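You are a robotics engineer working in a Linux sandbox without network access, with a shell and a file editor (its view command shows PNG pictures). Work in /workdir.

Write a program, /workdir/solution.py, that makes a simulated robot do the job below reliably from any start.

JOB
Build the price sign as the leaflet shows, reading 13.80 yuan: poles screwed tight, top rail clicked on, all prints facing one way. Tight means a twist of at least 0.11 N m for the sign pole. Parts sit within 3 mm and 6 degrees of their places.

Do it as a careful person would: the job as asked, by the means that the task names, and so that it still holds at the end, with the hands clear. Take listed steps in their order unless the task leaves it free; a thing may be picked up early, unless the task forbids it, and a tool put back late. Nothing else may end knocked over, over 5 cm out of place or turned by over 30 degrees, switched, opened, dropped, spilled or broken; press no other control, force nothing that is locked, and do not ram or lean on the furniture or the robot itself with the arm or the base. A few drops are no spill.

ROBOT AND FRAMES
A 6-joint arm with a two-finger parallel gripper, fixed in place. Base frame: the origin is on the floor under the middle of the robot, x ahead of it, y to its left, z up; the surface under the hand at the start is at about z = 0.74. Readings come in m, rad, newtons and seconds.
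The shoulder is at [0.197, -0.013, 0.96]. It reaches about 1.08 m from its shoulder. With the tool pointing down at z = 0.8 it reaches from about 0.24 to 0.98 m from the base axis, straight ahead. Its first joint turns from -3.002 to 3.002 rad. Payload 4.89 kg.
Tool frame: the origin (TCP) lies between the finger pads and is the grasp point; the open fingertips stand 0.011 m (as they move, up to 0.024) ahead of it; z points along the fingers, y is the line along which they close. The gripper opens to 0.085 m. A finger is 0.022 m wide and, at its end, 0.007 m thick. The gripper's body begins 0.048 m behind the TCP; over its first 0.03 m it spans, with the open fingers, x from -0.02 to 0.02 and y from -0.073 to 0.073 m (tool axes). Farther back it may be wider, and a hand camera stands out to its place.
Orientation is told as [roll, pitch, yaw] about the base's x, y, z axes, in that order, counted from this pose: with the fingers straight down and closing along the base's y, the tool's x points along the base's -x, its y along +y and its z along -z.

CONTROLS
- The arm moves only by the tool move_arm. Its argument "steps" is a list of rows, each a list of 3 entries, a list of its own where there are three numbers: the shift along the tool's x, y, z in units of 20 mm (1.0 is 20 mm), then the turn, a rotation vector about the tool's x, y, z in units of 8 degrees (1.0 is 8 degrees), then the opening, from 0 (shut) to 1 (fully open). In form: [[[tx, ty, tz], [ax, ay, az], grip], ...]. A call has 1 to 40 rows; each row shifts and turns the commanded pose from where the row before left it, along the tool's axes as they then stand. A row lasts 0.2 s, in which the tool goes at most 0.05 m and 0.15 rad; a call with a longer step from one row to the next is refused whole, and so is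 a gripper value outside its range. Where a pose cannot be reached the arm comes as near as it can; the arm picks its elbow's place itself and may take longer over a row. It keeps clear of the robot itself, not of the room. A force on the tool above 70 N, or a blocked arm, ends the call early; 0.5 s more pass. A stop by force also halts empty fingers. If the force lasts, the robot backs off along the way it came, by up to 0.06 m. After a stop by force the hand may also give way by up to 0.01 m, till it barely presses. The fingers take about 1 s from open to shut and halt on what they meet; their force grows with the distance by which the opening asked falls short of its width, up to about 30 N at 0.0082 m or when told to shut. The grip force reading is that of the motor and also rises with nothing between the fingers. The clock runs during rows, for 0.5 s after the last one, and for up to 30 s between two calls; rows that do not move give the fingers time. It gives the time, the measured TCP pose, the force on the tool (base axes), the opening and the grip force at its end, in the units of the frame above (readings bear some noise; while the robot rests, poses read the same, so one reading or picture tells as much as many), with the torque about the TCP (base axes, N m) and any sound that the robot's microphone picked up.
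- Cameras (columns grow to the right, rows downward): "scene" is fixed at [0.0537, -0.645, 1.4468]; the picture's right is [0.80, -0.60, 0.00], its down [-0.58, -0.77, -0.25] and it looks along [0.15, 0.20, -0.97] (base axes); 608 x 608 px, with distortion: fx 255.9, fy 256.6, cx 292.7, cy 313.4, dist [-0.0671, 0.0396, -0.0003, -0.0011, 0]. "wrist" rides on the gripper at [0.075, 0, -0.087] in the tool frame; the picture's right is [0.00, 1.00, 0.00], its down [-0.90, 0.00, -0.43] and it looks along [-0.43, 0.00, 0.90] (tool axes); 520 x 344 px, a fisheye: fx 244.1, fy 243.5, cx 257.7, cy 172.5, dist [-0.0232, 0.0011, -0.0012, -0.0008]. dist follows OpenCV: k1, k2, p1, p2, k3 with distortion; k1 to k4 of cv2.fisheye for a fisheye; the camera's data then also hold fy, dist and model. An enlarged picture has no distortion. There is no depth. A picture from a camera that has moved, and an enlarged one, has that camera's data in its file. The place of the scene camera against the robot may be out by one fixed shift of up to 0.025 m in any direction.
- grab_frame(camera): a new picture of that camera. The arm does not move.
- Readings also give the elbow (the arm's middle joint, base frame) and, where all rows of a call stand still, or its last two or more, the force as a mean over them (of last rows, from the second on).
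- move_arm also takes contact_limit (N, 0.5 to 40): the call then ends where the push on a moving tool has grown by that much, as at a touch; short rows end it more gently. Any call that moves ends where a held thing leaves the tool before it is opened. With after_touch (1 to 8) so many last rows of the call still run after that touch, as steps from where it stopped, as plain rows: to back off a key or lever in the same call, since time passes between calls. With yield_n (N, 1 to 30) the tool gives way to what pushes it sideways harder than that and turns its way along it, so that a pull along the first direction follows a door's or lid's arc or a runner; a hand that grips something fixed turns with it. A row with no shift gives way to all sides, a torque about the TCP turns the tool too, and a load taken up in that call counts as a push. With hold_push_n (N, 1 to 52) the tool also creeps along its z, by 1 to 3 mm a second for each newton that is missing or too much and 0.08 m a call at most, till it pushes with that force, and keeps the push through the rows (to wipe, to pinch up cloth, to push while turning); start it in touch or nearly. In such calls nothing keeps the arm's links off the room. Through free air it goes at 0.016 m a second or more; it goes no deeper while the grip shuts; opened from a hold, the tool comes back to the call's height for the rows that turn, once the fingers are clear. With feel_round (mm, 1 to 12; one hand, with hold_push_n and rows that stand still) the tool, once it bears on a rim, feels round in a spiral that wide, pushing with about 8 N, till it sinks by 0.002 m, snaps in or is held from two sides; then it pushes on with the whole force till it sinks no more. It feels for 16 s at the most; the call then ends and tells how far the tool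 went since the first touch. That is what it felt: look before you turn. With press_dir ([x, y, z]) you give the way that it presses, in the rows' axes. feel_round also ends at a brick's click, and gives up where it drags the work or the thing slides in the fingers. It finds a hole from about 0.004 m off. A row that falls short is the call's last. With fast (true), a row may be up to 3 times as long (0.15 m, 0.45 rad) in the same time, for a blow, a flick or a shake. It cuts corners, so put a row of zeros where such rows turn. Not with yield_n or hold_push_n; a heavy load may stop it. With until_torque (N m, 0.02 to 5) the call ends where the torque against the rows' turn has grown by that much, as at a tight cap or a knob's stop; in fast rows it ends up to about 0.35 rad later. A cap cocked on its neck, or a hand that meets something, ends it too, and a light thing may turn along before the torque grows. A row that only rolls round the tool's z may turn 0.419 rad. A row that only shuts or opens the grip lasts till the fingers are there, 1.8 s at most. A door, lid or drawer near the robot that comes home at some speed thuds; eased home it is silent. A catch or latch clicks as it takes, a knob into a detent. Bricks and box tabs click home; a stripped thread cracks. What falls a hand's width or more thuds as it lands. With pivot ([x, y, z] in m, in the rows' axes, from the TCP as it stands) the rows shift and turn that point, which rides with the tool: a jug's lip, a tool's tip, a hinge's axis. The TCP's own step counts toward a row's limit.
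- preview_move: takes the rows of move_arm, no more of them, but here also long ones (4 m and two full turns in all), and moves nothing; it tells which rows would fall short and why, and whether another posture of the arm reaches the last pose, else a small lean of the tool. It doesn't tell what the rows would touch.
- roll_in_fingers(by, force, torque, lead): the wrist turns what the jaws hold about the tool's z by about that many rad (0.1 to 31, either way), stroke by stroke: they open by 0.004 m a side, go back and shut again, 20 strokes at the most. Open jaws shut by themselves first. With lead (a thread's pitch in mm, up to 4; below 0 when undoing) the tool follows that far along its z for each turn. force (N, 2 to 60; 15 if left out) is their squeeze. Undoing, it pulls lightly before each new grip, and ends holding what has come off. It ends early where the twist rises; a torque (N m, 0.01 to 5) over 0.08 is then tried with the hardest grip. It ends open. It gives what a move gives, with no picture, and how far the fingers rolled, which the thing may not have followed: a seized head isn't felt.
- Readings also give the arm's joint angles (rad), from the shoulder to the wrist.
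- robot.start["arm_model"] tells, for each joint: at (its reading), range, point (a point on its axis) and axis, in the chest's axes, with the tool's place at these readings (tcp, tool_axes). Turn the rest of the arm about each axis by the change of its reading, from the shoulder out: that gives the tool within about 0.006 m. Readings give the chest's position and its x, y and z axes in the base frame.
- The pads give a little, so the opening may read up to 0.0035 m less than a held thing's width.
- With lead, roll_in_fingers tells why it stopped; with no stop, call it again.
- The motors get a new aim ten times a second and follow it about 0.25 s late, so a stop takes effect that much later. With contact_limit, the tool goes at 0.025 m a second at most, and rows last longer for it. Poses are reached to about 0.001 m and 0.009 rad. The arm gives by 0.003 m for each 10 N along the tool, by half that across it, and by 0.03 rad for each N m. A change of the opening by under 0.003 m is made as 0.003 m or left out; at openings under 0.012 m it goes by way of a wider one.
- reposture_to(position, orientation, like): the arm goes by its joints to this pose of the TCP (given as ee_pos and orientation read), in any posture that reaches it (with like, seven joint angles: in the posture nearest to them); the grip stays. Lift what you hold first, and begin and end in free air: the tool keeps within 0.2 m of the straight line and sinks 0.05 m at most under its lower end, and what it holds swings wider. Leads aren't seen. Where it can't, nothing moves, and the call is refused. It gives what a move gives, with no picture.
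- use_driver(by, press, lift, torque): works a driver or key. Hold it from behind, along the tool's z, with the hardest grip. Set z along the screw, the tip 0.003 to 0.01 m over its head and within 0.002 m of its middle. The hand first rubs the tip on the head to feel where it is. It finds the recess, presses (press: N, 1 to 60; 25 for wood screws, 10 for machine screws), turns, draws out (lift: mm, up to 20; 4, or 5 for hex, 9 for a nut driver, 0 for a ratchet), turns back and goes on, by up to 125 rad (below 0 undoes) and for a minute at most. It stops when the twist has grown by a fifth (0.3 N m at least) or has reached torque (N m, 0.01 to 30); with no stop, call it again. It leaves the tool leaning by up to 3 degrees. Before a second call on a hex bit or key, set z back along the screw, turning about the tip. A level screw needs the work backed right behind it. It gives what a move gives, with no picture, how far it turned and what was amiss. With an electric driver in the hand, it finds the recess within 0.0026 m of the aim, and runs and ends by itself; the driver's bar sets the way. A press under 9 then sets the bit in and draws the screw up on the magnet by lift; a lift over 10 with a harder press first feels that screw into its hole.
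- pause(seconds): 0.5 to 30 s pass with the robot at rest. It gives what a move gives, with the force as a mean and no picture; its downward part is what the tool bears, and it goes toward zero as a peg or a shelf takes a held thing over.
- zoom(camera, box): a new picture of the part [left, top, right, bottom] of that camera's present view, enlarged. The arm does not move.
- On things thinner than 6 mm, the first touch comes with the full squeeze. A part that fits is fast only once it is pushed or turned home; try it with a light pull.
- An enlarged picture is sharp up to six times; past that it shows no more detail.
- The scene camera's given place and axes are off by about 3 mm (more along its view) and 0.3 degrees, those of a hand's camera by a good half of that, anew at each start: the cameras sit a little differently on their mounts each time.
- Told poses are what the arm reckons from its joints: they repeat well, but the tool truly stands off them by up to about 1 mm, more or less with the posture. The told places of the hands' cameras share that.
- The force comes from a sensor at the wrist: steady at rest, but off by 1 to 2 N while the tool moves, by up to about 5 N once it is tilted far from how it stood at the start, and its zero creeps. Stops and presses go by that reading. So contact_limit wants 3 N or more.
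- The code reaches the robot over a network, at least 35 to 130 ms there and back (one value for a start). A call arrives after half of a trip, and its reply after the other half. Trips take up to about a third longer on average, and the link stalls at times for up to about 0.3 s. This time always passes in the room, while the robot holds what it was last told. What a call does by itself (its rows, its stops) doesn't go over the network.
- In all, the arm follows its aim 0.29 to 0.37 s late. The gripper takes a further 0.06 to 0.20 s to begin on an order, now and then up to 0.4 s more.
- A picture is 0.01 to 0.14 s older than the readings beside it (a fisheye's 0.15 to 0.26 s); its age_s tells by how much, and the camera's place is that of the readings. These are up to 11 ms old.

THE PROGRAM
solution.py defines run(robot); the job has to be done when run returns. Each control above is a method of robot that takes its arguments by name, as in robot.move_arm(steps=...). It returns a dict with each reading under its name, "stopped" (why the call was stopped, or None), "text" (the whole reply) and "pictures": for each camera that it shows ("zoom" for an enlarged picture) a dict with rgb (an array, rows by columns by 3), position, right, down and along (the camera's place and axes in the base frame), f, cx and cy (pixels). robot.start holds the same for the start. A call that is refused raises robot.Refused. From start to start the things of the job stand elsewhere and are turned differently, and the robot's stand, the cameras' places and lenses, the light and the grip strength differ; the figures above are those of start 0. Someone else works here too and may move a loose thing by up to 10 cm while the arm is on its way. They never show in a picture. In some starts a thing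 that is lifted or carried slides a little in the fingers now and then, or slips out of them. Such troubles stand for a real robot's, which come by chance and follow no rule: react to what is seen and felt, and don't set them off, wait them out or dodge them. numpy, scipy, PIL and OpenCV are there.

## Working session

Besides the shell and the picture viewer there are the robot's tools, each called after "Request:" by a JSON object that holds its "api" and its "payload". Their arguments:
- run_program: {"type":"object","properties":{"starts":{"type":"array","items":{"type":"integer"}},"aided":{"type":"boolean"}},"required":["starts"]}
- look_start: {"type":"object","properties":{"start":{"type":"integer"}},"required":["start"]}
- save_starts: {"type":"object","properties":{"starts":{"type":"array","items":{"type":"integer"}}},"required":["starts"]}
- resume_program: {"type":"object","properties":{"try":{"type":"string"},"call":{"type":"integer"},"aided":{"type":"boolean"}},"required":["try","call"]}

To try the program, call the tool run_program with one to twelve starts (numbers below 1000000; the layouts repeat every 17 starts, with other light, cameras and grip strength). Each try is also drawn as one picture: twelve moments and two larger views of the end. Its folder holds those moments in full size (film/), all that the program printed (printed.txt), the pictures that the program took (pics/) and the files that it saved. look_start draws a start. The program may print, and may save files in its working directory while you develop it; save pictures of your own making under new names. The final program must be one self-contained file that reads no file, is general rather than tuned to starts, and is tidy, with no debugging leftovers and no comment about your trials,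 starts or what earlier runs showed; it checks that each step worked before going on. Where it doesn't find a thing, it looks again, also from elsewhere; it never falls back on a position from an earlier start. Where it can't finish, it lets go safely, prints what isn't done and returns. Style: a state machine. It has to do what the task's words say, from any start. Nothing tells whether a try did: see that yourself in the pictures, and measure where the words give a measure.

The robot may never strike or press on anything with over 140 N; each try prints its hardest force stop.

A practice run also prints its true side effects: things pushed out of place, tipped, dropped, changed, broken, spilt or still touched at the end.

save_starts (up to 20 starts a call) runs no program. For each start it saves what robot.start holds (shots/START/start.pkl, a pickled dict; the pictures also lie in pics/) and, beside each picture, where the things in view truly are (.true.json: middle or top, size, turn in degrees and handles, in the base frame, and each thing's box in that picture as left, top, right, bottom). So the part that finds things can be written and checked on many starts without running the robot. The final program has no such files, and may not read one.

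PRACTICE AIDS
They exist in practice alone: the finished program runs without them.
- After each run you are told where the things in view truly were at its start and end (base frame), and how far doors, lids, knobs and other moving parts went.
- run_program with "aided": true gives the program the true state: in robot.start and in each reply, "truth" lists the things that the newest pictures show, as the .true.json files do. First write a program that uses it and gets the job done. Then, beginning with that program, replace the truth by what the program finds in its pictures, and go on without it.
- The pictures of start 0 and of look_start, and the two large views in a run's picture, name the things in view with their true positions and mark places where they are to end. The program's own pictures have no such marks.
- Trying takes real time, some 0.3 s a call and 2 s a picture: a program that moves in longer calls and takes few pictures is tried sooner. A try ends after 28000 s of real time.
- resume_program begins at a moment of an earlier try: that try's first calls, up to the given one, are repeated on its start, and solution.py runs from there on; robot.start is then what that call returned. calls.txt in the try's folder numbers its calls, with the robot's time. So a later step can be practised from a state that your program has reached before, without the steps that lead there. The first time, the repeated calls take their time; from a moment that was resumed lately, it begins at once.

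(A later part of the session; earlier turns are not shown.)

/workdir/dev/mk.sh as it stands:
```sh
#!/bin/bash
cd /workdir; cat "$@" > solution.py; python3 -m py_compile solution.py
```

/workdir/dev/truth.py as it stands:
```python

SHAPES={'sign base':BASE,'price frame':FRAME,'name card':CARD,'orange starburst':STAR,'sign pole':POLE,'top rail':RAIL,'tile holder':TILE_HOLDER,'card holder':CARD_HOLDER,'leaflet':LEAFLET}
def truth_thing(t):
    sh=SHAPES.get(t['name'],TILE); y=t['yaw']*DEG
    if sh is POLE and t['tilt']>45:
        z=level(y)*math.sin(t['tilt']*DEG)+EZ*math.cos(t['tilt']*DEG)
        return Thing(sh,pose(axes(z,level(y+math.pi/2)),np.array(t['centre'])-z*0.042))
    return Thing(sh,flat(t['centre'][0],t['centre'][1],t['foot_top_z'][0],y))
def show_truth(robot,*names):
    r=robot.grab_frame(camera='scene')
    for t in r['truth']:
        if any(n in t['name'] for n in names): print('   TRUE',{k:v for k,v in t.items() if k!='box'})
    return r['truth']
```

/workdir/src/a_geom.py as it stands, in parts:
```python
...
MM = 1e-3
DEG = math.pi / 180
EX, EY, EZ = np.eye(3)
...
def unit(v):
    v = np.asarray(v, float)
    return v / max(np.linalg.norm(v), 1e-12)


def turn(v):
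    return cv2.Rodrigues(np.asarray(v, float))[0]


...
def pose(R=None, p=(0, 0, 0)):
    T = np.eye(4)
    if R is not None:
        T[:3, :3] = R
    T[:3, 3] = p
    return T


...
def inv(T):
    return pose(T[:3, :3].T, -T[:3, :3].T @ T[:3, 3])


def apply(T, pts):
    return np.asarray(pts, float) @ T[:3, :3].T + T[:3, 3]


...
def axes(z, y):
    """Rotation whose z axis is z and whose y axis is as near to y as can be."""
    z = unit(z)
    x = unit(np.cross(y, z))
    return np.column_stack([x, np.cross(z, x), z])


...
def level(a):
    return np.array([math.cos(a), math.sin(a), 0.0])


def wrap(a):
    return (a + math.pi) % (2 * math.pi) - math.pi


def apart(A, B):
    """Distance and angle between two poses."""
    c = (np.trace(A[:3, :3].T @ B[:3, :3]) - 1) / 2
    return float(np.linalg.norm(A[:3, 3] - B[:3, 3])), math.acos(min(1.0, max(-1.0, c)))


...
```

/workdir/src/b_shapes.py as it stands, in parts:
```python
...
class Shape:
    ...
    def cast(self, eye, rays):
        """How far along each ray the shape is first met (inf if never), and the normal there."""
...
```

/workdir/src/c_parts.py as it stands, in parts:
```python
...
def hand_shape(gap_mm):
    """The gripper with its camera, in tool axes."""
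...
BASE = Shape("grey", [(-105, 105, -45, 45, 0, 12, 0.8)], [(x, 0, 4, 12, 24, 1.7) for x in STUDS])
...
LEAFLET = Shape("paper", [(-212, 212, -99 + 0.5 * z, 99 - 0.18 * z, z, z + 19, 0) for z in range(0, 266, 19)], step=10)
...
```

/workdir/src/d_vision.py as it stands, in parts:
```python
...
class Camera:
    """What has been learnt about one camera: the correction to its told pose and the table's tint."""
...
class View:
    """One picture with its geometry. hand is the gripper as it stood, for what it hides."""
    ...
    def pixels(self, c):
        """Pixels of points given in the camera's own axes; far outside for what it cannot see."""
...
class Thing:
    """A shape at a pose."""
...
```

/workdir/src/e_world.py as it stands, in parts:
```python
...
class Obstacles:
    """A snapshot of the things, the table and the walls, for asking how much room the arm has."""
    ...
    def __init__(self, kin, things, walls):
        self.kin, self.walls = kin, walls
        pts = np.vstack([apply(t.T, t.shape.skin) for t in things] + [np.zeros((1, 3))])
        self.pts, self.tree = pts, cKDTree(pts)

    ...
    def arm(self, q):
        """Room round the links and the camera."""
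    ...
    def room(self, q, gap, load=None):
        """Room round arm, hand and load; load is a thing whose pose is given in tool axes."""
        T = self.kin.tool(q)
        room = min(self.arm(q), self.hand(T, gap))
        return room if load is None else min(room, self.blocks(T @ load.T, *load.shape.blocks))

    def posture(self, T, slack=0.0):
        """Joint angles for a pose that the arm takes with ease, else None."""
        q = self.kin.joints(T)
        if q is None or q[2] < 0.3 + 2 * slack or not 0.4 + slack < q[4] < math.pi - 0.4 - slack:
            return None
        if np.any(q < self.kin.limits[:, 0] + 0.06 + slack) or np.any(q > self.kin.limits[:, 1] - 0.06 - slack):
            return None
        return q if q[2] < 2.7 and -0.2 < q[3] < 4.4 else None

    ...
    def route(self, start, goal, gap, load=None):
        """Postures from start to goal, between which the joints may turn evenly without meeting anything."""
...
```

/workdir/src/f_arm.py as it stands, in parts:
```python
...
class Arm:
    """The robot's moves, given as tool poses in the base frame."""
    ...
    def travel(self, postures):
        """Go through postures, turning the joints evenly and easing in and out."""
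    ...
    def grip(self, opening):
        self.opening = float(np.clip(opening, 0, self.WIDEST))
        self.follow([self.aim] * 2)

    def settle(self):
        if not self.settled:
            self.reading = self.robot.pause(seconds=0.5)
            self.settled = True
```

Request:
{"api": "run_program", "payload": {"starts": [16,33], "aided": true}}

```text
start 16: the program ran to its end; ended at 74 s after 42 calls; force stops 0; side effects: none; picture: runs/015_start16/film.png
truly, at the start (base frame, m): sign base middle [0.501, 0.495, 0.752], turned 153.0 degrees; price frame middle [0.819, 0.296, 0.782], turned -20.0 degrees; yuan tile middle [0.288, 0.553, 0.781], turned -45.0 degrees; number one tile middle [0.287, 0.667, 0.781], turned -45.0 degrees; number three tile middle [0.173, 0.668, 0.781], turned -45.0 degrees; number eight tile middle [0.249, 0.705, 0.781], turned -45.0 degrees; number zero tile middle [0.25, 0.591, 0.781], turned -45.0 degrees; name card middle [0.573, 0.21, 0.782], turned -54.0 degrees; orange starburst middle [0.619, 0.083, 0.795], turned -54.0 degrees; sign pole middle [0.704, 0.09, 0.751], turned 179.0 degrees; sign pole middle [0.37, 0.362, 0.751], turned -154.0 degrees; top rail middle [0.662, 0.226, 0.755], turned -53.0 degrees; number five tile middle [0.325, 0.629, 0.781], turned -45.0 degrees; number seven tile middle [0.211, 0.629, 0.781], turned -45.0 degrees; tile holder middle [0.259, 0.639, 0.754], turned -45.0 degrees
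truly, at the end (base frame, m): sign base middle [0.501, 0.495, 0.752], turned 153.0 degrees; price frame middle [0.819, 0.296, 0.782], turned -20.0 degrees; yuan tile middle [0.288, 0.553, 0.781], turned -45.0 degrees; number one tile middle [0.287, 0.667, 0.781], turned -45.0 degrees; number three tile middle [0.173, 0.668, 0.781], turned -45.0 degrees; number eight tile middle [0.249, 0.705, 0.781], turned -45.0 degrees; number zero tile middle [0.25, 0.591, 0.781], turned -45.0 degrees; name card middle [0.573, 0.21, 0.782], turned -54.0 degrees; orange starburst middle [0.619, 0.083, 0.795], turned -54.0 degrees; sign pole middle [0.704, 0.09, 0.751], turned 179.0 degrees; sign pole middle [0.369, 0.33, 0.782], turned -92.0 degrees; top rail middle [0.662, 0.226, 0.755], turned -53.0 degrees; number five tile middle [0.325, 0.629, 0.781], turned -45.0 degrees; tile holder middle [0.259, 0.639, 0.754], turned -45.0 degrees; leaflet middle [0.607, 0.712, 0.873], turned -38.0 degrees; number seven tile middle [0.211, 0.629, 0.781], turned -45.0 degrees
0, 'foot_top_z': [0.74, 0.824]}
  [34] roll_in_fingers {'by': 25, 'force': 15, 'torque': 0.2, 'lead': 1.25} t: 69.3; ee_pos: [0.4413, 0.5251, 0.7877]; ft_force: [0.8, 0.2, 0.7]; ft_torque: [-0.05, 0.14, 0.0]; finger_gap: 0.0; grasp_force: 30.4; fingers rolled: 0.0; strokes: 0; stopped: the jaws are shut, and hold nothing | stopped: the jaws are shut, and hold nothing
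roll
[ 0.00267046 -0.00167933 -0.0383    ]
   TRUE {'name': 'sign base', 'centre': [0.501, 0.495, 0.752], 'size': [0.21, 0.09, 0.024], 'yaw': 153.0, 'tilt': 0, 'foot_top_z': [0.74, 0.764]}
   TRUE {'name': 'sign pole', 'centre': [0.704, 0.09, 0.751], 'size': [0.022, 0.022, 0.084], 'yaw': 179.0, 'tilt': 90, 'foot_top_z': [0.738, 0.763]}
   TRUE {'name': 'sign pole', 'centre': [0.369, 0.33, 0.782], 'size': [0.022, 0.022, 0.084], 'yaw': -92.0, 'tilt': 0, 'foot_top_z': [0.74, 0.824]}
  [37] roll_in_fingers {'by': 25, 'force': 15, 'torque': 0.2, 'lead': 1.25} t: 71.7; ee_pos: [0.4413, 0.5251, 0.7877]; ft_force: [0.5, 0.3, 1.1]; ft_torque: [-0.05, 0.1, 0.0]; finger_gap: 0.0; grasp_force: 30.6; fingers rolled: 0.0; strokes: 0; stopped: the jaws are shut, and hold nothing | stopped: the jaws are shut, and hold nothing
roll
[ 0.00267046 -0.00167933 -0.0383    ]
   TRUE {'name': 'sign base', 'centre': [0.501, 0.495, 0.752], 'size': [0.21, 0.09, 0.024], 'yaw': 153.0, 'tilt': 0, 'foot_top_z': [0.74, 0.764]}
   TRUE {'name': 'sign pole', 'centre': [0.704, 0.09, 0.751], 'size': [0.022, 0.022, 0.084], 'yaw': 179.0, 'tilt': 90, 'foot_top_z': [0.738, 0.763]}
   TRUE {'name': 'sign pole', 'centre': [0.369, 0.33, 0.782], 'size': [0.022, 0.022, 0.084], 'yaw': -92.0, 'tilt': 0, 'foot_top_z': [0.74, 0.824]}
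  [40] roll_in_fingers {'by': 25, 'force': 15, 'torque': 0.2, 'lead': 1.25} t: 74.1; ee_pos: [0.4413, 0.5251, 0.7877]; ft_force: [0.8, 0.3, 0.7]; ft_torque: [-0.07, 0.14, 0.0]; finger_gap: 0.0; grasp_force: 30.8; fingers rolled: 0.0; strokes: 0; stopped: the jaws are shut, and hold nothing | stopped: the jaws are shut, and hold nothing
roll
[ 0.00267046 -0.00167933 -0.0383    ]
   TRUE {'name': 'sign base', 'centre': [0.501, 0.495, 0.752], 'size': [0.21, 0.09, 0.024], 'yaw': 153.0, 'tilt': 0, 'foot_top_z': [0.74, 0.764]}
   TRUE {'name': 'sign pole', 'centre': [0.704, 0.09, 0.751], 'size': [0.022, 0.022, 0.084], 'yaw': 179.0, 'tilt': 90, 'foot_top_z': [0.738, 0.763]}
   TRUE {'name': 'sign pole', 'centre': [0.369, 0.33, 0.782], 'size': [0.022, 0.022, 0.084], 'yaw': -92.0, 'tilt': 0, 'foot_top_z': [0.74, 0.824]}

start 33: the program ran to its end; ended at 183 s after 42 calls; force stops 0; side effects: none; picture: runs/015_start33/film.png
truly, at the start (base frame, m): sign base middle [0.501, 0.495, 0.752], turned 153.0 degrees; price frame middle [0.819, 0.296, 0.782], turned -20.0 degrees; yuan tile middle [0.288, 0.553, 0.781], turned -45.0 degrees; number one tile middle [0.287, 0.667, 0.781], turned -45.0 degrees; number three tile middle [0.173, 0.668, 0.781], turned -45.0 degrees; number eight tile middle [0.249, 0.705, 0.781], turned -45.0 degrees; number zero tile middle [0.25, 0.591, 0.781], turned -45.0 degrees; name card middle [0.573, 0.21, 0.782], turned -54.0 degrees; orange starburst middle [0.619, 0.083, 0.795], turned -54.0 degrees; sign pole middle [0.704, 0.09, 0.751], turned 179.0 degrees; sign pole middle [0.37, 0.362, 0.751], turned -154.0 degrees; top rail middle [0.662, 0.226, 0.755], turned -53.0 degrees; number five tile middle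 [0.325, 0.629, 0.781], turned -45.0 degrees; number seven tile middle [0.211, 0.629, 0.781], turned -45.0 degrees; tile holder middle [0.259, 0.639, 0.754], turned -45.0 degrees; leaflet middle [0.607, 0.712, 0.873], turned -38.0 degrees
truly, at the end (base frame, m): sign base middle [0.501, 0.495, 0.752], turned 153.0 degrees; price frame middle [0.819, 0.296, 0.782], turned -20.0 degrees; yuan tile middle [0.288, 0.553, 0.781], turned -45.0 degrees; number one tile middle [0.287, 0.667, 0.781], turned -45.0 degrees; number three tile middle [0.173, 0.668, 0.781], turned -45.0 degrees; number eight tile middle [0.249, 0.705, 0.781], turned -45.0 degrees; number zero tile middle [0.25, 0.591, 0.781], turned -45.0 degrees; name card middle [0.573, 0.21, 0.782], turned -54.0 degrees; orange starburst middle [0.619, 0.083, 0.795], turned -54.0 degrees; sign pole middle [0.704, 0.09, 0.751], turned 179.0 degrees; sign pole middle [0.438, 0.527, 0.794], turned -87.0 degrees; top rail middle [0.662, 0.226, 0.755], turned -53.0 degrees; number five tile middle [0.325, 0.629, 0.781], turned -45.0 degrees; tile holder middle [0.259, 0.639, 0.754], turned -45.0 degrees; leaflet middle [0.607, 0.712, 0.873], turned -38.0 degrees; number seven tile middle [0.211, 0.629, 0.781], turned -45.0 degrees
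pos: [0.4384, 0.5274, 0.8134]; ft_force: [0.3, -0.3, 0.2]; ft_torque: [0.06, 0.06, -0.01]; finger_gap: 0.0325; grasp_force: 0.0; fingers rolled: 7.697; strokes: 5; stopped: the twist at the wrist rose to the torque asked for | stopped: the twist at the wrist rose to the torque asked for
roll
[-0.00022954  0.00062067 -0.0126    ]
   TRUE {'name': 'sign base', 'centre': [0.501, 0.495, 0.752], 'size': [0.21, 0.09, 0.024], 'yaw': 153.0, 'tilt': 0, 'foot_top_z': [0.74, 0.764]}
   TRUE {'name': 'sign pole', 'centre': [0.704, 0.09, 0.751], 'size': [0.022, 0.022, 0.084], 'yaw': 179.0, 'tilt': 90, 'foot_top_z': [0.738, 0.763]}
   TRUE {'name': 'sign pole', 'centre': [0.438, 0.527, 0.794], 'size': [0.022, 0.022, 0.084], 'yaw': -89.0, 'tilt': 0, 'foot_top_z': [0.752, 0.836]}
  [37] roll_in_fingers {'by': 25, 'force': 15, 'torque': 0.2, 'lead': 1.25} t: 170.6; ee_pos: [0.4379, 0.5271, 0.8135]; ft_force: [0.3, -0.3, 0.2]; ft_torque: [0.05, 0.05, 0.02]; finger_gap: 0.0328; grasp_force: 0.1; fingers rolled: 0.017; strokes: 2; stopped: the twist at the wrist rose to the torque asked for | stopped: the twist at the wrist rose to the torque asked for
roll
[-0.00072954  0.00032067 -0.0125    ]
   TRUE {'name': 'sign base', 'centre': [0.501, 0.495, 0.752], 'size': [0.21, 0.09, 0.024], 'yaw': 153.0, 'tilt': 0, 'foot_top_z': [0.74, 0.764]}
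   TRUE {'name': 'sign pole', 'centre': [0.704, 0.09, 0.751], 'size': [0.022, 0.022, 0.084], 'yaw': 179.0, 'tilt': 90, 'foot_top_z': [0.738, 0.763]}
   TRUE {'name': 'sign pole', 'centre': [0.438, 0.527, 0.794], 'size': [0.022, 0.022, 0.084], 'yaw': -86.0, 'tilt': 0, 'foot_top_z': [0.752, 0.836]}
  [40] roll_in_fingers {'by': 25, 'force': 15, 'torque': 0.2, 'lead': 1.25} t: 183.0; ee_pos: [0.4379, 0.5273, 0.8136]; ft_force: [0.2, -0.6, 0.2]; ft_torque: [0.09, 0.03, 0.0]; finger_gap: 0.0328; grasp_force: 0.0; fingers rolled: 0.017; strokes: 2; stopped: the twist at the wrist rose to the torque asked for | stopped: the twist at the wrist rose to the torque asked for
roll
[-0.00072954  0.00052067 -0.0124    ]
   TRUE {'name': 'sign base', 'centre': [0.501, 0.495, 0.752], 'size': [0.21, 0.09, 0.024], 'yaw': 153.0, 'tilt': 0, 'foot_top_z': [0.74, 0.764]}
   TRUE {'name': 'sign pole', 'centre': [0.704, 0.09, 0.751], 'size': [0.022, 0.022, 0.084], 'yaw': 179.0, 'tilt': 90, 'foot_top_z': [0.738, 0.763]}
   TRUE {'name': 'sign pole', 'centre': [0.438, 0.527, 0.794], 'size': [0.022, 0.022, 0.084], 'yaw': -87.0, 'tilt': 0, 'foot_top_z': [0.752, 0.836]}
```

```bash
cd /workdir; grep -v TRUE runs/015_start16/printed.txt | grep -E '\[(19|20|21)\]'; echo; grep -v 'TRUE.*\(base\|0.704\)' runs/015_start33/printed.txt | sed -n '/regrip/,$p' | cut -c1-420 | head -30; grep '\[12\]' runs/015_start33/printed.txt
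```

```text
  [19] move_arm {'steps': 2} t: 36.0; ee_pos: [0.3701, 0.3302, 0.8025]; ft_force: [0.0, 0.2, 0.7]; ft_torque: [-0.03, 0.01, 0.0]; finger_gap: 0.0217; grasp_force: 38.0 | stopped: 
  [20] move_arm {'steps': 4} t: 37.4; ee_pos: [0.3697, 0.33, 0.8622]; ft_force: [0.9, -0.7, 0.7]; ft_torque: [0.09, 0.13, 0.0]; finger_gap: 0.0; grasp_force: 25.5; stopped in row 4: the held thing left the tool; the commanded pose is now the measured one | stopped: stopped in row 4: the held thing left the tool; the commanded pose is now the measured one
  [21] move_arm {'steps': 11} t: 40.3; ee_pos: [0.4383, 0.5269, 0.855]; ft_force: [0.5, -1.5, 0.4]; ft_torque: [0.22, 0.09, -0.01]; finger_gap: 0.0; grasp_force: 30.6 | stopped: 

regrip
  [20] move_arm {'steps': 4} t: 36.8; ee_pos: [0.3701, 0.329, 0.8617]; ft_force: [0.4, -0.8, -1.2]; ft_torque: [0.13, 0.09, -0.01]; finger_gap: 0.0216; grasp_force: 32.7 | stopped: 
  [21] move_arm {'steps': 11} t: 39.7; ee_pos: [0.4388, 0.5263, 0.8572]; ft_force: [-0.1, -0.5, -0.6]; ft_torque: [0.07, -0.01, -0.01]; finger_gap: 0.0216; grasp_force: 32.6 | stopped: 
  [22] move_arm {'steps': 2} t: 40.7; ee_pos: [0.4393, 0.5267, 0.8329]; ft_force: [0.2, 0.0, -0.3]; ft_torque: [0.01, 0.04, 0.01]; finger_gap: 0.0216; grasp_force: 32.5 | stopped: 
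  [23] pause {'seconds': 0.5} t: 41.8; ee_pos: [0.4393, 0.5267, 0.8332]; ft_force: [0.1, -0.1, -0.4]; ft_torque: [0.02, 0.03, -0.01]; finger_gap: 0.0216; grasp_force: 32.9 | stopped: 
   TRUE {'name': 'sign pole', 'centre': [0.439, 0.526, 0.813], 'size': [0.022, 0.022, 0.084], 'yaw': -90.0, 'tilt': 0, 'foot_top_z': [0.771, 0.855]}
  [26] move_arm {'steps': 10, 'contact_limit': 5} t: 44.4; ee_pos: [0.4383, 0.5268, 0.819]; ft_force: [-0.4, 0.1, 0.3]; ft_torque: [-0.02, 0.04, 0.01]; finger_gap: 0.0216; grasp_force: 33.1; stopped in row 10: the force on the tool changed by as much as was asked; the commanded pose now lies on the row's line, as far along as the tool got | stopped: stopped in row 10: the force on the tool changed by as much as was a
down
[-3.29543307e-04  2.06650182e-05 -7.00000000e-03]
   TRUE {'name': 'sign pole', 'centre': [0.438, 0.526, 0.799], 'size': [0.022, 0.022, 0.084], 'yaw': -90.0, 'tilt': 0, 'foot_top_z': [0.757, 0.841]}
  [28] move_arm {'steps': 3, 'hold_push_n': 8, 'feel_round': 3} t: 49.8; ee_pos: [0.4383, 0.5273, 0.8188]; ft_force: [0.8, 0.5, -0.1]; ft_torque: [0.03, 0.09, 0.0]; finger_gap: 0.0216; grasp_force: 32.3; the tool went since the first touch: [0.0, 0.0007, 0.0]; stopped in row 3: it sank and bears again, or is held from two sides; the commanded pose is now the measured one | stopped: stopped in row 3: it sank and bears
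feel
[-0.00032954  0.00052067 -0.0072    ]
   TRUE {'name': 'sign pole', 'centre': [0.438, 0.527, 0.799], 'size': [0.022, 0.022, 0.084], 'yaw': -90.0, 'tilt': 0, 'foot_top_z': [0.757, 0.841]}
  [31] roll_in_fingers {'by': 25, 'force': 15, 'torque': 0.2, 'lead': 1.25} t: 113.3; ee_pos: [0.4384, 0.5272, 0.8151]; ft_force: [0.4, -0.2, 0.0]; ft_torque: [0.03, 0.1, 0.0]; finger_gap: 0.0325; grasp_force: 0.0; fingers rolled: 17.453; strokes: 7 | stopped: 
roll
[-0.00022954  0.00042067 -0.0109    ]
   TRUE {'name': 'sign pole', 'centre': [0.438, 0.527, 0.796], 'size': [0.022, 0.022, 0.084], 'yaw': -11.0, 'tilt': 0, 'foot_top_z': [0.754, 0.838]}
  [34] roll_in_fingers {'by': 25, 'force': 15, 'torque': 0.2, 'lead': 1.25} t: 158.7; ee_pos: [0.4384, 0.5274, 0.8134]; ft_force: [0.3, -0.3, 0.2]; ft_torque: [0.06, 0.06, -0.01]; finger_gap: 0.0325; grasp_force: 0.0; fingers rolled: 7.697; strokes: 5; stopped: the twist at the wrist rose to the torque asked for | stopped: the twist at the wrist rose to the torque asked for
roll
[-0.00022954  0.00062067 -0.0126    ]
   TRUE {'name': 'sign pole', 'centre': [0.438, 0.527, 0.794], 'size': [0.022, 0.022, 0.084], 'yaw': -89.0, 'tilt': 0, 'foot_top_z': [0.752, 0.836]}
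  [37] roll_in_fingers {'by': 25, 'force': 15, 'torque': 0.2, 'lead': 1.25} t: 170.6; ee_pos: [0.4379, 0.5271, 0.8135]; ft_force: [0.3, -0.3, 0.2]; ft_torque: [0.05, 0.05, 0.02]; finger_gap: 0.0328; grasp_force: 0.1; fingers rolled: 0.017; strokes: 2; stopped: the twist at the wrist rose to the torque asked for | stopped: the twist at the wrist rose to the torque asked for
roll
[-0.00072954  0.00032067 -0.0125    ]
   TRUE {'name': 'sign pole', 'centre': [0.438, 0.527, 0.794], 'size': [0.022, 0.022, 0.084], 'yaw': -86.0, 'tilt': 0, 'foot_top_z': [0.752, 0.836]}
  [40] roll_in_fingers {'by': 25, 'force': 15, 'torque': 0.2, 'lead': 1.25} t: 183.0; ee_pos: [0.4379, 0.5273, 0.8136]; ft_force: [0.2, -0.6, 0.2]; ft_torque: [0.09, 0.03, 0.0]; finger_gap: 0.0328; grasp_force: 0.0; fingers rolled: 0.017; strokes: 2; stopped: the twist at the wrist rose to the torque asked for | stopped: the twist at the wrist rose to the torque asked for
roll
[-0.00072954  0.00052067 -0.0124    ]
   TRUE {'name': 'sign pole', 'centre': [0.438, 0.527, 0.794], 'size': [0.022, 0.022, 0.084], 'yaw': -87.0, 'tilt': 0, 'foot_top_z': [0.752, 0.836]}
```

```bash
cd /workdir; cat > dev/log.py <<'E'

import re as _re, builtins as _b
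_LOG=open('log.txt','w')
def print(*a,**k):
    _b.print(*a,file=_LOG,flush=True)
np.set_printoptions(precision=4,suppress=True,linewidth=200)
class Logged:
    def __init__(self,robot):
        self._r=robot; self.start=robot.start; self.Refused=robot.Refused; self.n=0; self.last=robot.start
    def __getattr__(self,name):
        f=getattr(self._r,name)
        def call(**k):
            r=f(**k); self.n+=1; self.last=r
            if name in('zoom','grab_frame'): print(f'  [{self.n}]',name,k)
            elif name!='preview_move':
                keep=[l for l in r['text'].split('\n') if not _re.match('joint|elbow|chest|orient|mean force|ft_torque',l)]
                print(f'  [{self.n}]',name,{a:(len(b) if a=='steps' else b) for a,b in k.items()},'; '.join(keep).replace('; the commanded pose',';cp')[:330])
            return r
        return call
E
cat > dev/e2.py <<'E'

import pickle
def run(robot):
    robot=Logged(robot); arm=Arm(robot)
    w=robot.start['pictures']['wrist']
    print({k:v for k,v in w.items() if k!='rgb'})
    for box in ([215,129,301,215],[360,40,460,140],[100,20,420,120],[20,20,500,324],[0,0,520,344],[400.5,200.5,500.5,300.5],[-30,-30,100,100],[250,160,270,180]):
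        try:
            p=robot.zoom(camera='wrist',box=box)['pictures']['zoom']; print(box,p['rgb'].shape,{k:v for k,v in p.items() if k in('f','fy','cx','cy','along','age_s')})
        except robot.Refused as e: print(box,'refused',e)
    w=robot.start['pictures']['scene']
    print({k:v for k,v in w.items() if k!='rgb'})
    for box in ([460,40,560,140],[100,20,420,120],[0,0,608,608]):
        p=robot.zoom(camera='scene',box=box)['pictures']['zoom']; print(box,p['rgb'].shape,{k:v for k,v in p.items() if k in('f','fy','cx','cy','along','age_s')})
E
dev/mk.sh src/[a-f]_*.py dev/truth.py dev/log.py dev/e2.py
```

```text
(no output)
```

Request:
{"api": "run_program", "payload": {"starts": [33], "aided": true}}

```text
start 33: the program ran to its end; ended at 1 s after 11 calls; force stops 0; side effects: none; picture: runs/016_start33/film.png
truly, at the start (base frame, m): sign base middle [0.501, 0.495, 0.752], turned 153.0 degrees; price frame middle [0.819, 0.296, 0.782], turned -20.0 degrees; yuan tile middle [0.288, 0.553, 0.781], turned -45.0 degrees; number one tile middle [0.287, 0.667, 0.781], turned -45.0 degrees; number three tile middle [0.173, 0.668, 0.781], turned -45.0 degrees; number eight tile middle [0.249, 0.705, 0.781], turned -45.0 degrees; number zero tile middle [0.25, 0.591, 0.781], turned -45.0 degrees; name card middle [0.573, 0.21, 0.782], turned -54.0 degrees; orange starburst middle [0.619, 0.083, 0.795], turned -54.0 degrees; sign pole middle [0.704, 0.09, 0.751], turned 179.0 degrees; sign pole middle [0.37, 0.362, 0.751], turned -154.0 degrees; top rail middle [0.662, 0.226, 0.755], turned -53.0 degrees; number five tile middle [0.325, 0.629, 0.781], turned -45.0 degrees; number seven tile middle [0.211, 0.629, 0.781],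 turned -45.0 degrees; tile holder middle [0.259, 0.639, 0.754], turned -45.0 degrees; leaflet middle [0.607, 0.712, 0.873], turned -38.0 degrees
truly, at the end (base frame, m): sign base middle [0.501, 0.495, 0.752], turned 153.0 degrees; price frame middle [0.819, 0.296, 0.782], turned -20.0 degrees; yuan tile middle [0.288, 0.553, 0.781], turned -45.0 degrees; number one tile middle [0.287, 0.667, 0.781], turned -45.0 degrees; number three tile middle [0.173, 0.668, 0.781], turned -45.0 degrees; number eight tile middle [0.249, 0.705, 0.781], turned -45.0 degrees; number zero tile middle [0.25, 0.591, 0.781], turned -45.0 degrees; name card middle [0.573, 0.21, 0.782], turned -54.0 degrees; orange starburst middle [0.619, 0.083, 0.795], turned -54.0 degrees; sign pole middle [0.704, 0.09, 0.751], turned 179.0 degrees; sign pole middle [0.37, 0.362, 0.751], turned -154.0 degrees; top rail middle [0.662, 0.226, 0.755], turned -53.0 degrees; number five tile middle [0.325, 0.629, 0.781], turned -45.0 degrees; number seven tile middle [0.211, 0.629, 0.781], turned -45.0 degrees; tile holder middle [0.259, 0.639, 0.754], turned -45.0 degrees; leaflet middle [0.607, 0.712, 0.873], turned -38.0 degrees
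```

```bash
cd /workdir; grep -v '^  \[' runs/016_start33/log.txt
```

```text
{'position': array([0.2483, 0.4923, 1.1458]), 'right': array([-0.0015,  1.    , -0.0009]), 'down': array([0.9014, 0.0017, 0.4329]), 'along': array([ 0.4329, -0.0001, -0.9014]), 'f': 244.1, 'cx': 257.7, 'cy': 172.5, 'fy': 243.5, 'dist': array([-0.0232,  0.0011, -0.0012, -0.0008]), 'model': 'fisheye', 'age_s': 0.188}
[215, 129, 301, 215] (520, 520, 3) {'along': array([ 0.4332,  0.0005, -0.9013]), 'f': 1440.2, 'cx': 257.8, 'cy': 263.0, 'age_s': 0.204}
[360, 40, 460, 140] (520, 520, 3) {'along': array([ 0.4332,  0.0006, -0.9013]), 'f': 577.1, 'cx': -260.3, 'cy': 557.2, 'age_s': 0.184}
[100, 20, 420, 120] (520, 520, 3) {'along': array([ 0.4332,  0.0006, -0.9013]), 'f': 270.7, 'cx': 254.1, 'cy': 414.7, 'age_s': 0.177}
[20, 20, 500, 324] (520, 520, 3) {'along': array([ 0.4331,  0.0005, -0.9013]), 'f': 121.2, 'cx': 259.8, 'cy': 259.8, 'age_s': 0.18}
[0, 0, 520, 344] (520, 520, 3) {'along': array([ 0.4331,  0.0004, -0.9013]), 'f': 121.2, 'cx': 259.8, 'cy': 259.8, 'age_s': 0.207}
[400.5, 200.5, 500.5, 300.5] (520, 520, 3) {'along': array([ 0.4331,  0.0003, -0.9013]), 'f': 258.4, 'cx': -34.4, 'cy': -34.4, 'age_s': 0.177}
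[-30, -30, 100, 100] refused -30 is not a number from 0 to 520
[250, 160, 270, 180] (520, 520, 3) {'along': array([ 0.433 ,  0.0002, -0.9014]), 'f': 1939.9, 'cx': 241.8, 'cy': 280.0, 'age_s': 0.197}
{'position': array([0.3999, 0.6423, 1.4473]), 'right': array([-0.9999,  0.0155,  0.    ]), 'down': array([ 0.0147,  0.9502, -0.3114]), 'along': array([-0.0048, -0.3114, -0.9503]), 'f': 264.5, 'cx': 292.7, 'cy': 313.4, 'fy': 265.3, 'dist': array([-0.0671,  0.0396, -0.0003, -0.0011,  0.    ]), 'model': 'radial', 'age_s': 0.052}
[460, 40, 560, 140] (608, 608, 3) {'along': array([-0.0048, -0.3114, -0.9503]), 'f': 1582.5, 'cx': -1016.2, 'cy': 1653.2, 'age_s': 0.031}
[100, 20, 420, 120] (608, 608, 3) {'along': array([-0.0048, -0.3114, -0.9503]), 'f': 489.8, 'cx': 364.8, 'cy': 598.3, 'age_s': 0.034}
[0, 0, 608, 608] (608, 608, 3) {'along': array([-0.0048, -0.3114, -0.9503]), 'f': 260.0, 'cx': 292.7, 'cy': 312.1, 'age_s': 0.047}
```

```bash
cd /workdir; python3 - <<'E'
s=open('src/e_world.py').read()
s=s.replace("""        self.kin, self.walls = kin, walls
""","""        self.kin, self.things, self.walls = kin, things, walls
""")
s=s.replace("""    def posture(self, T, slack=0.0):""","""    def hidden(self, eye, pts, but=None):
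        \"\"\"The share of the points that things hide from an eye.\"\"\"
        rays = pts - eye
        dist = np.linalg.norm(rays, axis=1)
        rays /= dist[:, None]
        hit = np.zeros(len(pts), bool)
        for thing in self.things:
            to = thing.middle - eye
            if thing is not but and np.linalg.norm(to - rays * (rays @ to)[:, None], axis=1).min() < thing.shape.radius:
                hit |= thing.cast(eye, rays)[0] < dist - 4 * MM
        return float(hit.mean())

    def posture(self, T, slack=0.0):""")
open('src/e_world.py','w').write(s)
E
cat > src/g_eyes.py <<'E'


# ---------------------------------------------------------------- looking

class Eyes:
    """The two cameras, and the choice of places from which the wrist camera looks."""

    def __init__(self, arm):
        self.arm, self.robot = arm, arm.robot
        self.wrist, self.scene = Camera(), Camera()
        self.lens = View(self.robot.start["pictures"]["wrist"], self.wrist)
        self.mount = inv(arm.pose) @ self.lens.told

    def close(self, pts, margin=0.01):
        """An enlarged wrist picture of the space round some points."""
        self.arm.settle()
        pts = (np.atleast_2d(pts)[:, None] + margin * np.vstack([np.eye(3), -np.eye(3)])).reshape(-1, 3)
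        c = apply(inv(self.arm.pose @ self.mount), pts)
        c[:, 2] = np.maximum(c[:, 2], 0.6 * np.linalg.norm(c[:, :2], axis=1))
        uv = np.clip(self.lens.pixels(c), 0, self.lens.size)
        lo = np.minimum(np.floor(uv.min(0)), self.lens.size - 20)
        hi = np.maximum(np.ceil(uv.max(0)), lo + 20)
        picture = self.robot.zoom(camera="wrist", box=[int(v) for v in (*lo, *hi)])["pictures"]["zoom"]
        view = View(picture, self.wrist)
        view.tool = view.told @ inv(self.mount)
        view.hand = [Thing(hand_shape(round(self.arm.gap / MM)), view.tool)]
        return view

    def stances(self, obstacles, pts, distance, lean, unlike=(), but=None, side=None):
        """Postures from which the wrist camera sees the points, best first.

        lean is the wanted angle from the vertical and side, if given, the wanted heading from the points.
        """
        centre = (pts.min(0) + pts.max(0)) / 2
        now = self.arm.joints
        sight = pose(turn(EY * -14 * DEG), self.mount[:3, 3])
        found = []
        for tilt, count in ((0, 1), (18, 6), (33, 10), (47, 12), (60, 12)):
            for az in np.arange(count) * 2 * math.pi / count:
                out = level(az) * math.sin(tilt * DEG) + EZ * math.cos(tilt * DEG)
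                cost = abs(tilt * DEG - lean) * 4
                if side is not None:
                    cost += 3 * abs(wrap(az - side)) if tilt else 6
                for view in unlike:
                    cost += 5 * math.exp(-np.linalg.norm(unit(view.pose[:3, 3] - centre) - out) / 0.35)
                for spin in np.arange(8) * math.pi / 4:
                    T = pose(axes(-out, level(az + spin)), centre + out * distance) @ inv(sight)
                    q = obstacles.posture(T, 0.1)
                    if q is not None:
                        same = sum(math.exp(-apart(T, view.tool)[1] / 0.7) for view in unlike)
                        found.append((cost + 2 * same + 0.45 * np.abs(q - now) @ (2, 1, 1, 1, 1, 0.6), out, q))
        found.sort(key=lambda f: f[0])
        good = []
        for cost, out, q in found:
            if len(good) >= 3 and cost > sorted(g[0] for g in good)[2]:
                break
            if obstacles.room(q, self.arm.opening) > 0.03:
                good.append((cost + 12 * obstacles.hidden(centre + out * distance, pts, but), len(good), q))
        return [q for _, _, q in sorted(good)]
E
cat > dev/e3.py <<'E'

import pickle
def run(robot):
    robot=Logged(robot); arm=Arm(robot); eyes=Eyes(arm)
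    things=[truth_thing(t) for t in robot.start['truth']]
    base=[t for t in things if t.shape is BASE][0]
    for t in robot.grab_frame(camera='wrist')['truth']:
        if t['name']=='leaflet' and not any(x.shape is LEAFLET for x in things): things.append(truth_thing(t))
    print('leaflet known',any(x.shape is LEAFLET for x in things))
    ob=Obstacles(arm.kin,things,[])
    views=[]
    pts=apply(base.T,BASE.corners)
    for dist,lean in ((0.45,10),(0.24,0),(0.26,40),(0.26,40),(0.24,10),(0.26,45),(0.4,35),(0.24,10),(0.26,40),(0.45,20)):
        for q in eyes.stances(ob,pts,dist,lean*DEG,views,base):
            way=ob.route(arm.joints,q,arm.opening)
            if way: break
        arm.travel(way)
        views.append(eyes.close(pts))
        print(dist,lean,q,views[-1].pose[:3,3]-base.T[:3,3])
    fv=[]
    for g in (0.03,0.008):
        arm.grip(g); v=eyes.close(apply(arm.pose,[[0,0,0.01]]),0.03); fv.append((arm.gap,v.tool,robot.last['pictures']['zoom']))
    pickle.dump((base.T,[(t.T,[k for k,v in SHAPES.items() if v is t.shape]) for t in things],[(v.rgb,v.told,v.focal,v.centre,v.tool) for v in views],eyes.mount,fv,robot.start['pictures']),open('log.pkl','wb'))
E
dev/mk.sh src/[a-g]_*.py dev/truth.py dev/log.py dev/e3.py
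```

```text
(no output)
```

Request:
{"api": "run_program", "payload": {"starts": [33,9,8], "aided": true}}

```text
start 33: the program ran to its end; ended at 63 s after 37 calls; force stops 0; side effects: none; picture: runs/017_start33/film.png
truly, at the start (base frame, m): sign base middle [0.501, 0.495, 0.752], turned 153.0 degrees; price frame middle [0.819, 0.296, 0.782], turned -20.0 degrees; yuan tile middle [0.288, 0.553, 0.781], turned -45.0 degrees; number one tile middle [0.287, 0.667, 0.781], turned -45.0 degrees; number three tile middle [0.173, 0.668, 0.781], turned -45.0 degrees; number eight tile middle [0.249, 0.705, 0.781], turned -45.0 degrees; number zero tile middle [0.25, 0.591, 0.781], turned -45.0 degrees; name card middle [0.573, 0.21, 0.782], turned -54.0 degrees; orange starburst middle [0.619, 0.083, 0.795], turned -54.0 degrees; sign pole middle [0.704, 0.09, 0.751], turned 179.0 degrees; sign pole middle [0.37, 0.362, 0.751], turned -154.0 degrees; top rail middle [0.662, 0.226, 0.755], turned -53.0 degrees; number five tile middle [0.325, 0.629, 0.781], turned -45.0 degrees; number seven tile middle [0.211, 0.629, 0.781], turned -45.0 degrees; tile holder middle [0.259, 0.639, 0.754], turned -45.0 degrees; leaflet middle [0.607, 0.712, 0.873], turned -38.0 degrees
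truly, at the end (base frame, m): sign base middle [0.501, 0.495, 0.752], turned 153.0 degrees; price frame middle [0.819, 0.296, 0.782], turned -20.0 degrees; yuan tile middle [0.288, 0.553, 0.781], turned -45.0 degrees; number one tile middle [0.287, 0.667, 0.781], turned -45.0 degrees; number three tile middle [0.173, 0.668, 0.781], turned -45.0 degrees; number eight tile middle [0.249, 0.705, 0.781], turned -45.0 degrees; number zero tile middle [0.25, 0.591, 0.781], turned -45.0 degrees; name card middle [0.573, 0.21, 0.782], turned -54.0 degrees; orange starburst middle [0.619, 0.083, 0.795], turned -54.0 degrees; sign pole middle [0.704, 0.09, 0.751], turned 179.0 degrees; sign pole middle [0.37, 0.362, 0.751], turned -154.0 degrees; top rail middle [0.662, 0.226, 0.755], turned -53.0 degrees; card holder middle [0.576, 0.163, 0.756], turned -54.0 degrees

start 9: the program ran to its end; ended at 58 s after 37 calls; force stops 0; side effects: none; picture: runs/017_start9/film.png
truly, at the start (base frame, m): sign base middle [0.588, 0.139, 0.752], turned -126.0 degrees; price frame middle [0.845, -0.136, 0.782], turned -103.0 degrees; yuan tile middle [0.684, 0.37, 0.781], turned -84.0 degrees; number one tile middle [0.755, 0.459, 0.781], turned -84.0 degrees; number three tile middle [0.667, 0.531, 0.781], turned -84.0 degrees; number eight tile middle [0.749, 0.513, 0.781], turned -84.0 degrees; number zero tile middle [0.678, 0.424, 0.781], turned -84.0 degrees; name card middle [0.568, -0.1, 0.782], turned -84.0 degrees; orange starburst middle [0.545, -0.233, 0.795], turned -84.0 degrees; sign pole middle [0.887, -0.171, 0.751], turned 123.0 degrees; sign pole middle [0.766, 0.035, 0.751], turned 130.0 degrees; top rail middle [0.722, -0.214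, 0.751], turned 80.0 degrees; card holder middle [0.547, -0.142, 0.756], turned -84.0 degrees; number five tile middle [0.761, 0.406, 0.781], turned -84.0 degrees; number seven tile middle [0.673, 0.478, 0.781], turned -84.0 degrees; tile holder middle [0.716, 0.455, 0.754], turned -84.0 degrees
truly, at the end (base frame, m): sign base middle [0.588, 0.139, 0.752], turned -126.0 degrees; price frame middle [0.845, -0.136, 0.782], turned -103.0 degrees; yuan tile middle [0.684, 0.37, 0.781], turned -84.0 degrees; number one tile middle [0.755, 0.459, 0.781], turned -84.0 degrees; number three tile middle [0.667, 0.531, 0.781], turned -84.0 degrees; number eight tile middle [0.749, 0.513, 0.781], turned -84.0 degrees; number zero tile middle [0.678, 0.424, 0.781], turned -84.0 degrees; name card middle [0.568, -0.1, 0.782], turned -84.0 degrees; orange starburst middle [0.545, -0.233, 0.795], turned -84.0 degrees; sign pole middle [0.887, -0.171, 0.751], turned 123.0 degrees; sign pole middle [0.766, 0.035, 0.751], turned 130.0 degrees; top rail middle [0.722, -0.214, 0.751], turned 80.0 degrees; number seven tile middle [0.673, 0.478, 0.781], turned -84.0 degrees

start 8: the program ran to its end; ended at 55 s after 37 calls; force stops 0; side effects: none; picture: runs/017_start8/film.png
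truly, at the start (base frame, m): sign base middle [0.437, 0.565, 0.752], turned -64.0 degrees; price frame middle [0.784, 0.627, 0.782], turned 9.0 degrees; yuan tile middle [0.234, 0.514, 0.781], turned 24.0 degrees; number one tile middle [0.128, 0.554, 0.781], turned 24.0 degrees; number three tile middle [0.087, 0.447, 0.781], turned 24.0 degrees; number eight tile middle [0.078, 0.531, 0.781], turned 24.0 degrees; number zero tile middle [0.185, 0.492, 0.781], turned 24.0 degrees; name card middle [0.689, 0.401, 0.782], turned -4.0 degrees; orange starburst middle [0.816, 0.355, 0.795], turned -4.0 degrees; sign pole middle [0.914, 0.435, 0.751], turned 166.0 degrees; sign pole middle [0.522, 0.393, 0.751], turned -20.0 degrees; top rail middle [0.7, 0.529, 0.755], turned -6.0 degrees; number seven tile middle [0.136, 0.47, 0.781], turned 24.0 degrees; tile holder middle [0.144, 0.517, 0.754], turned 24.0 degrees; number five tile middle [0.177, 0.576, 0.781], turned 24.0 degrees; card holder middle [0.727, 0.373, 0.756], turned -4.0 degrees
truly, at the end (base frame, m): sign base middle [0.437, 0.565, 0.752], turned -64.0 degrees; price frame middle [0.784, 0.627, 0.782], turned 9.0 degrees; yuan tile middle [0.234, 0.514, 0.781], turned 24.0 degrees; number one tile middle [0.128, 0.554, 0.781], turned 24.0 degrees; number three tile middle [0.087, 0.447, 0.781], turned 24.0 degrees; number eight tile middle [0.078, 0.531, 0.781], turned 24.0 degrees; number zero tile middle [0.185, 0.492, 0.781], turned 24.0 degrees; name card middle [0.689, 0.401, 0.782], turned -4.0 degrees; orange starburst middle [0.816, 0.355, 0.795], turned -4.0 degrees; sign pole middle [0.914, 0.435, 0.751], turned 166.0 degrees; sign pole middle [0.522, 0.393, 0.751], turned -20.0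 degrees; top rail middle [0.7, 0.529, 0.755], turned -6.0 degrees; number five tile middle [0.177, 0.576, 0.781], turned 24.0 degrees; leaflet middle [0.542, 0.816, 0.873], turned 7.0 degrees; number seven tile middle [0.136, 0.47, 0.781], turned 24.0 degrees; tile holder middle [0.144, 0.517, 0.754], turned 24.0 degrees
```

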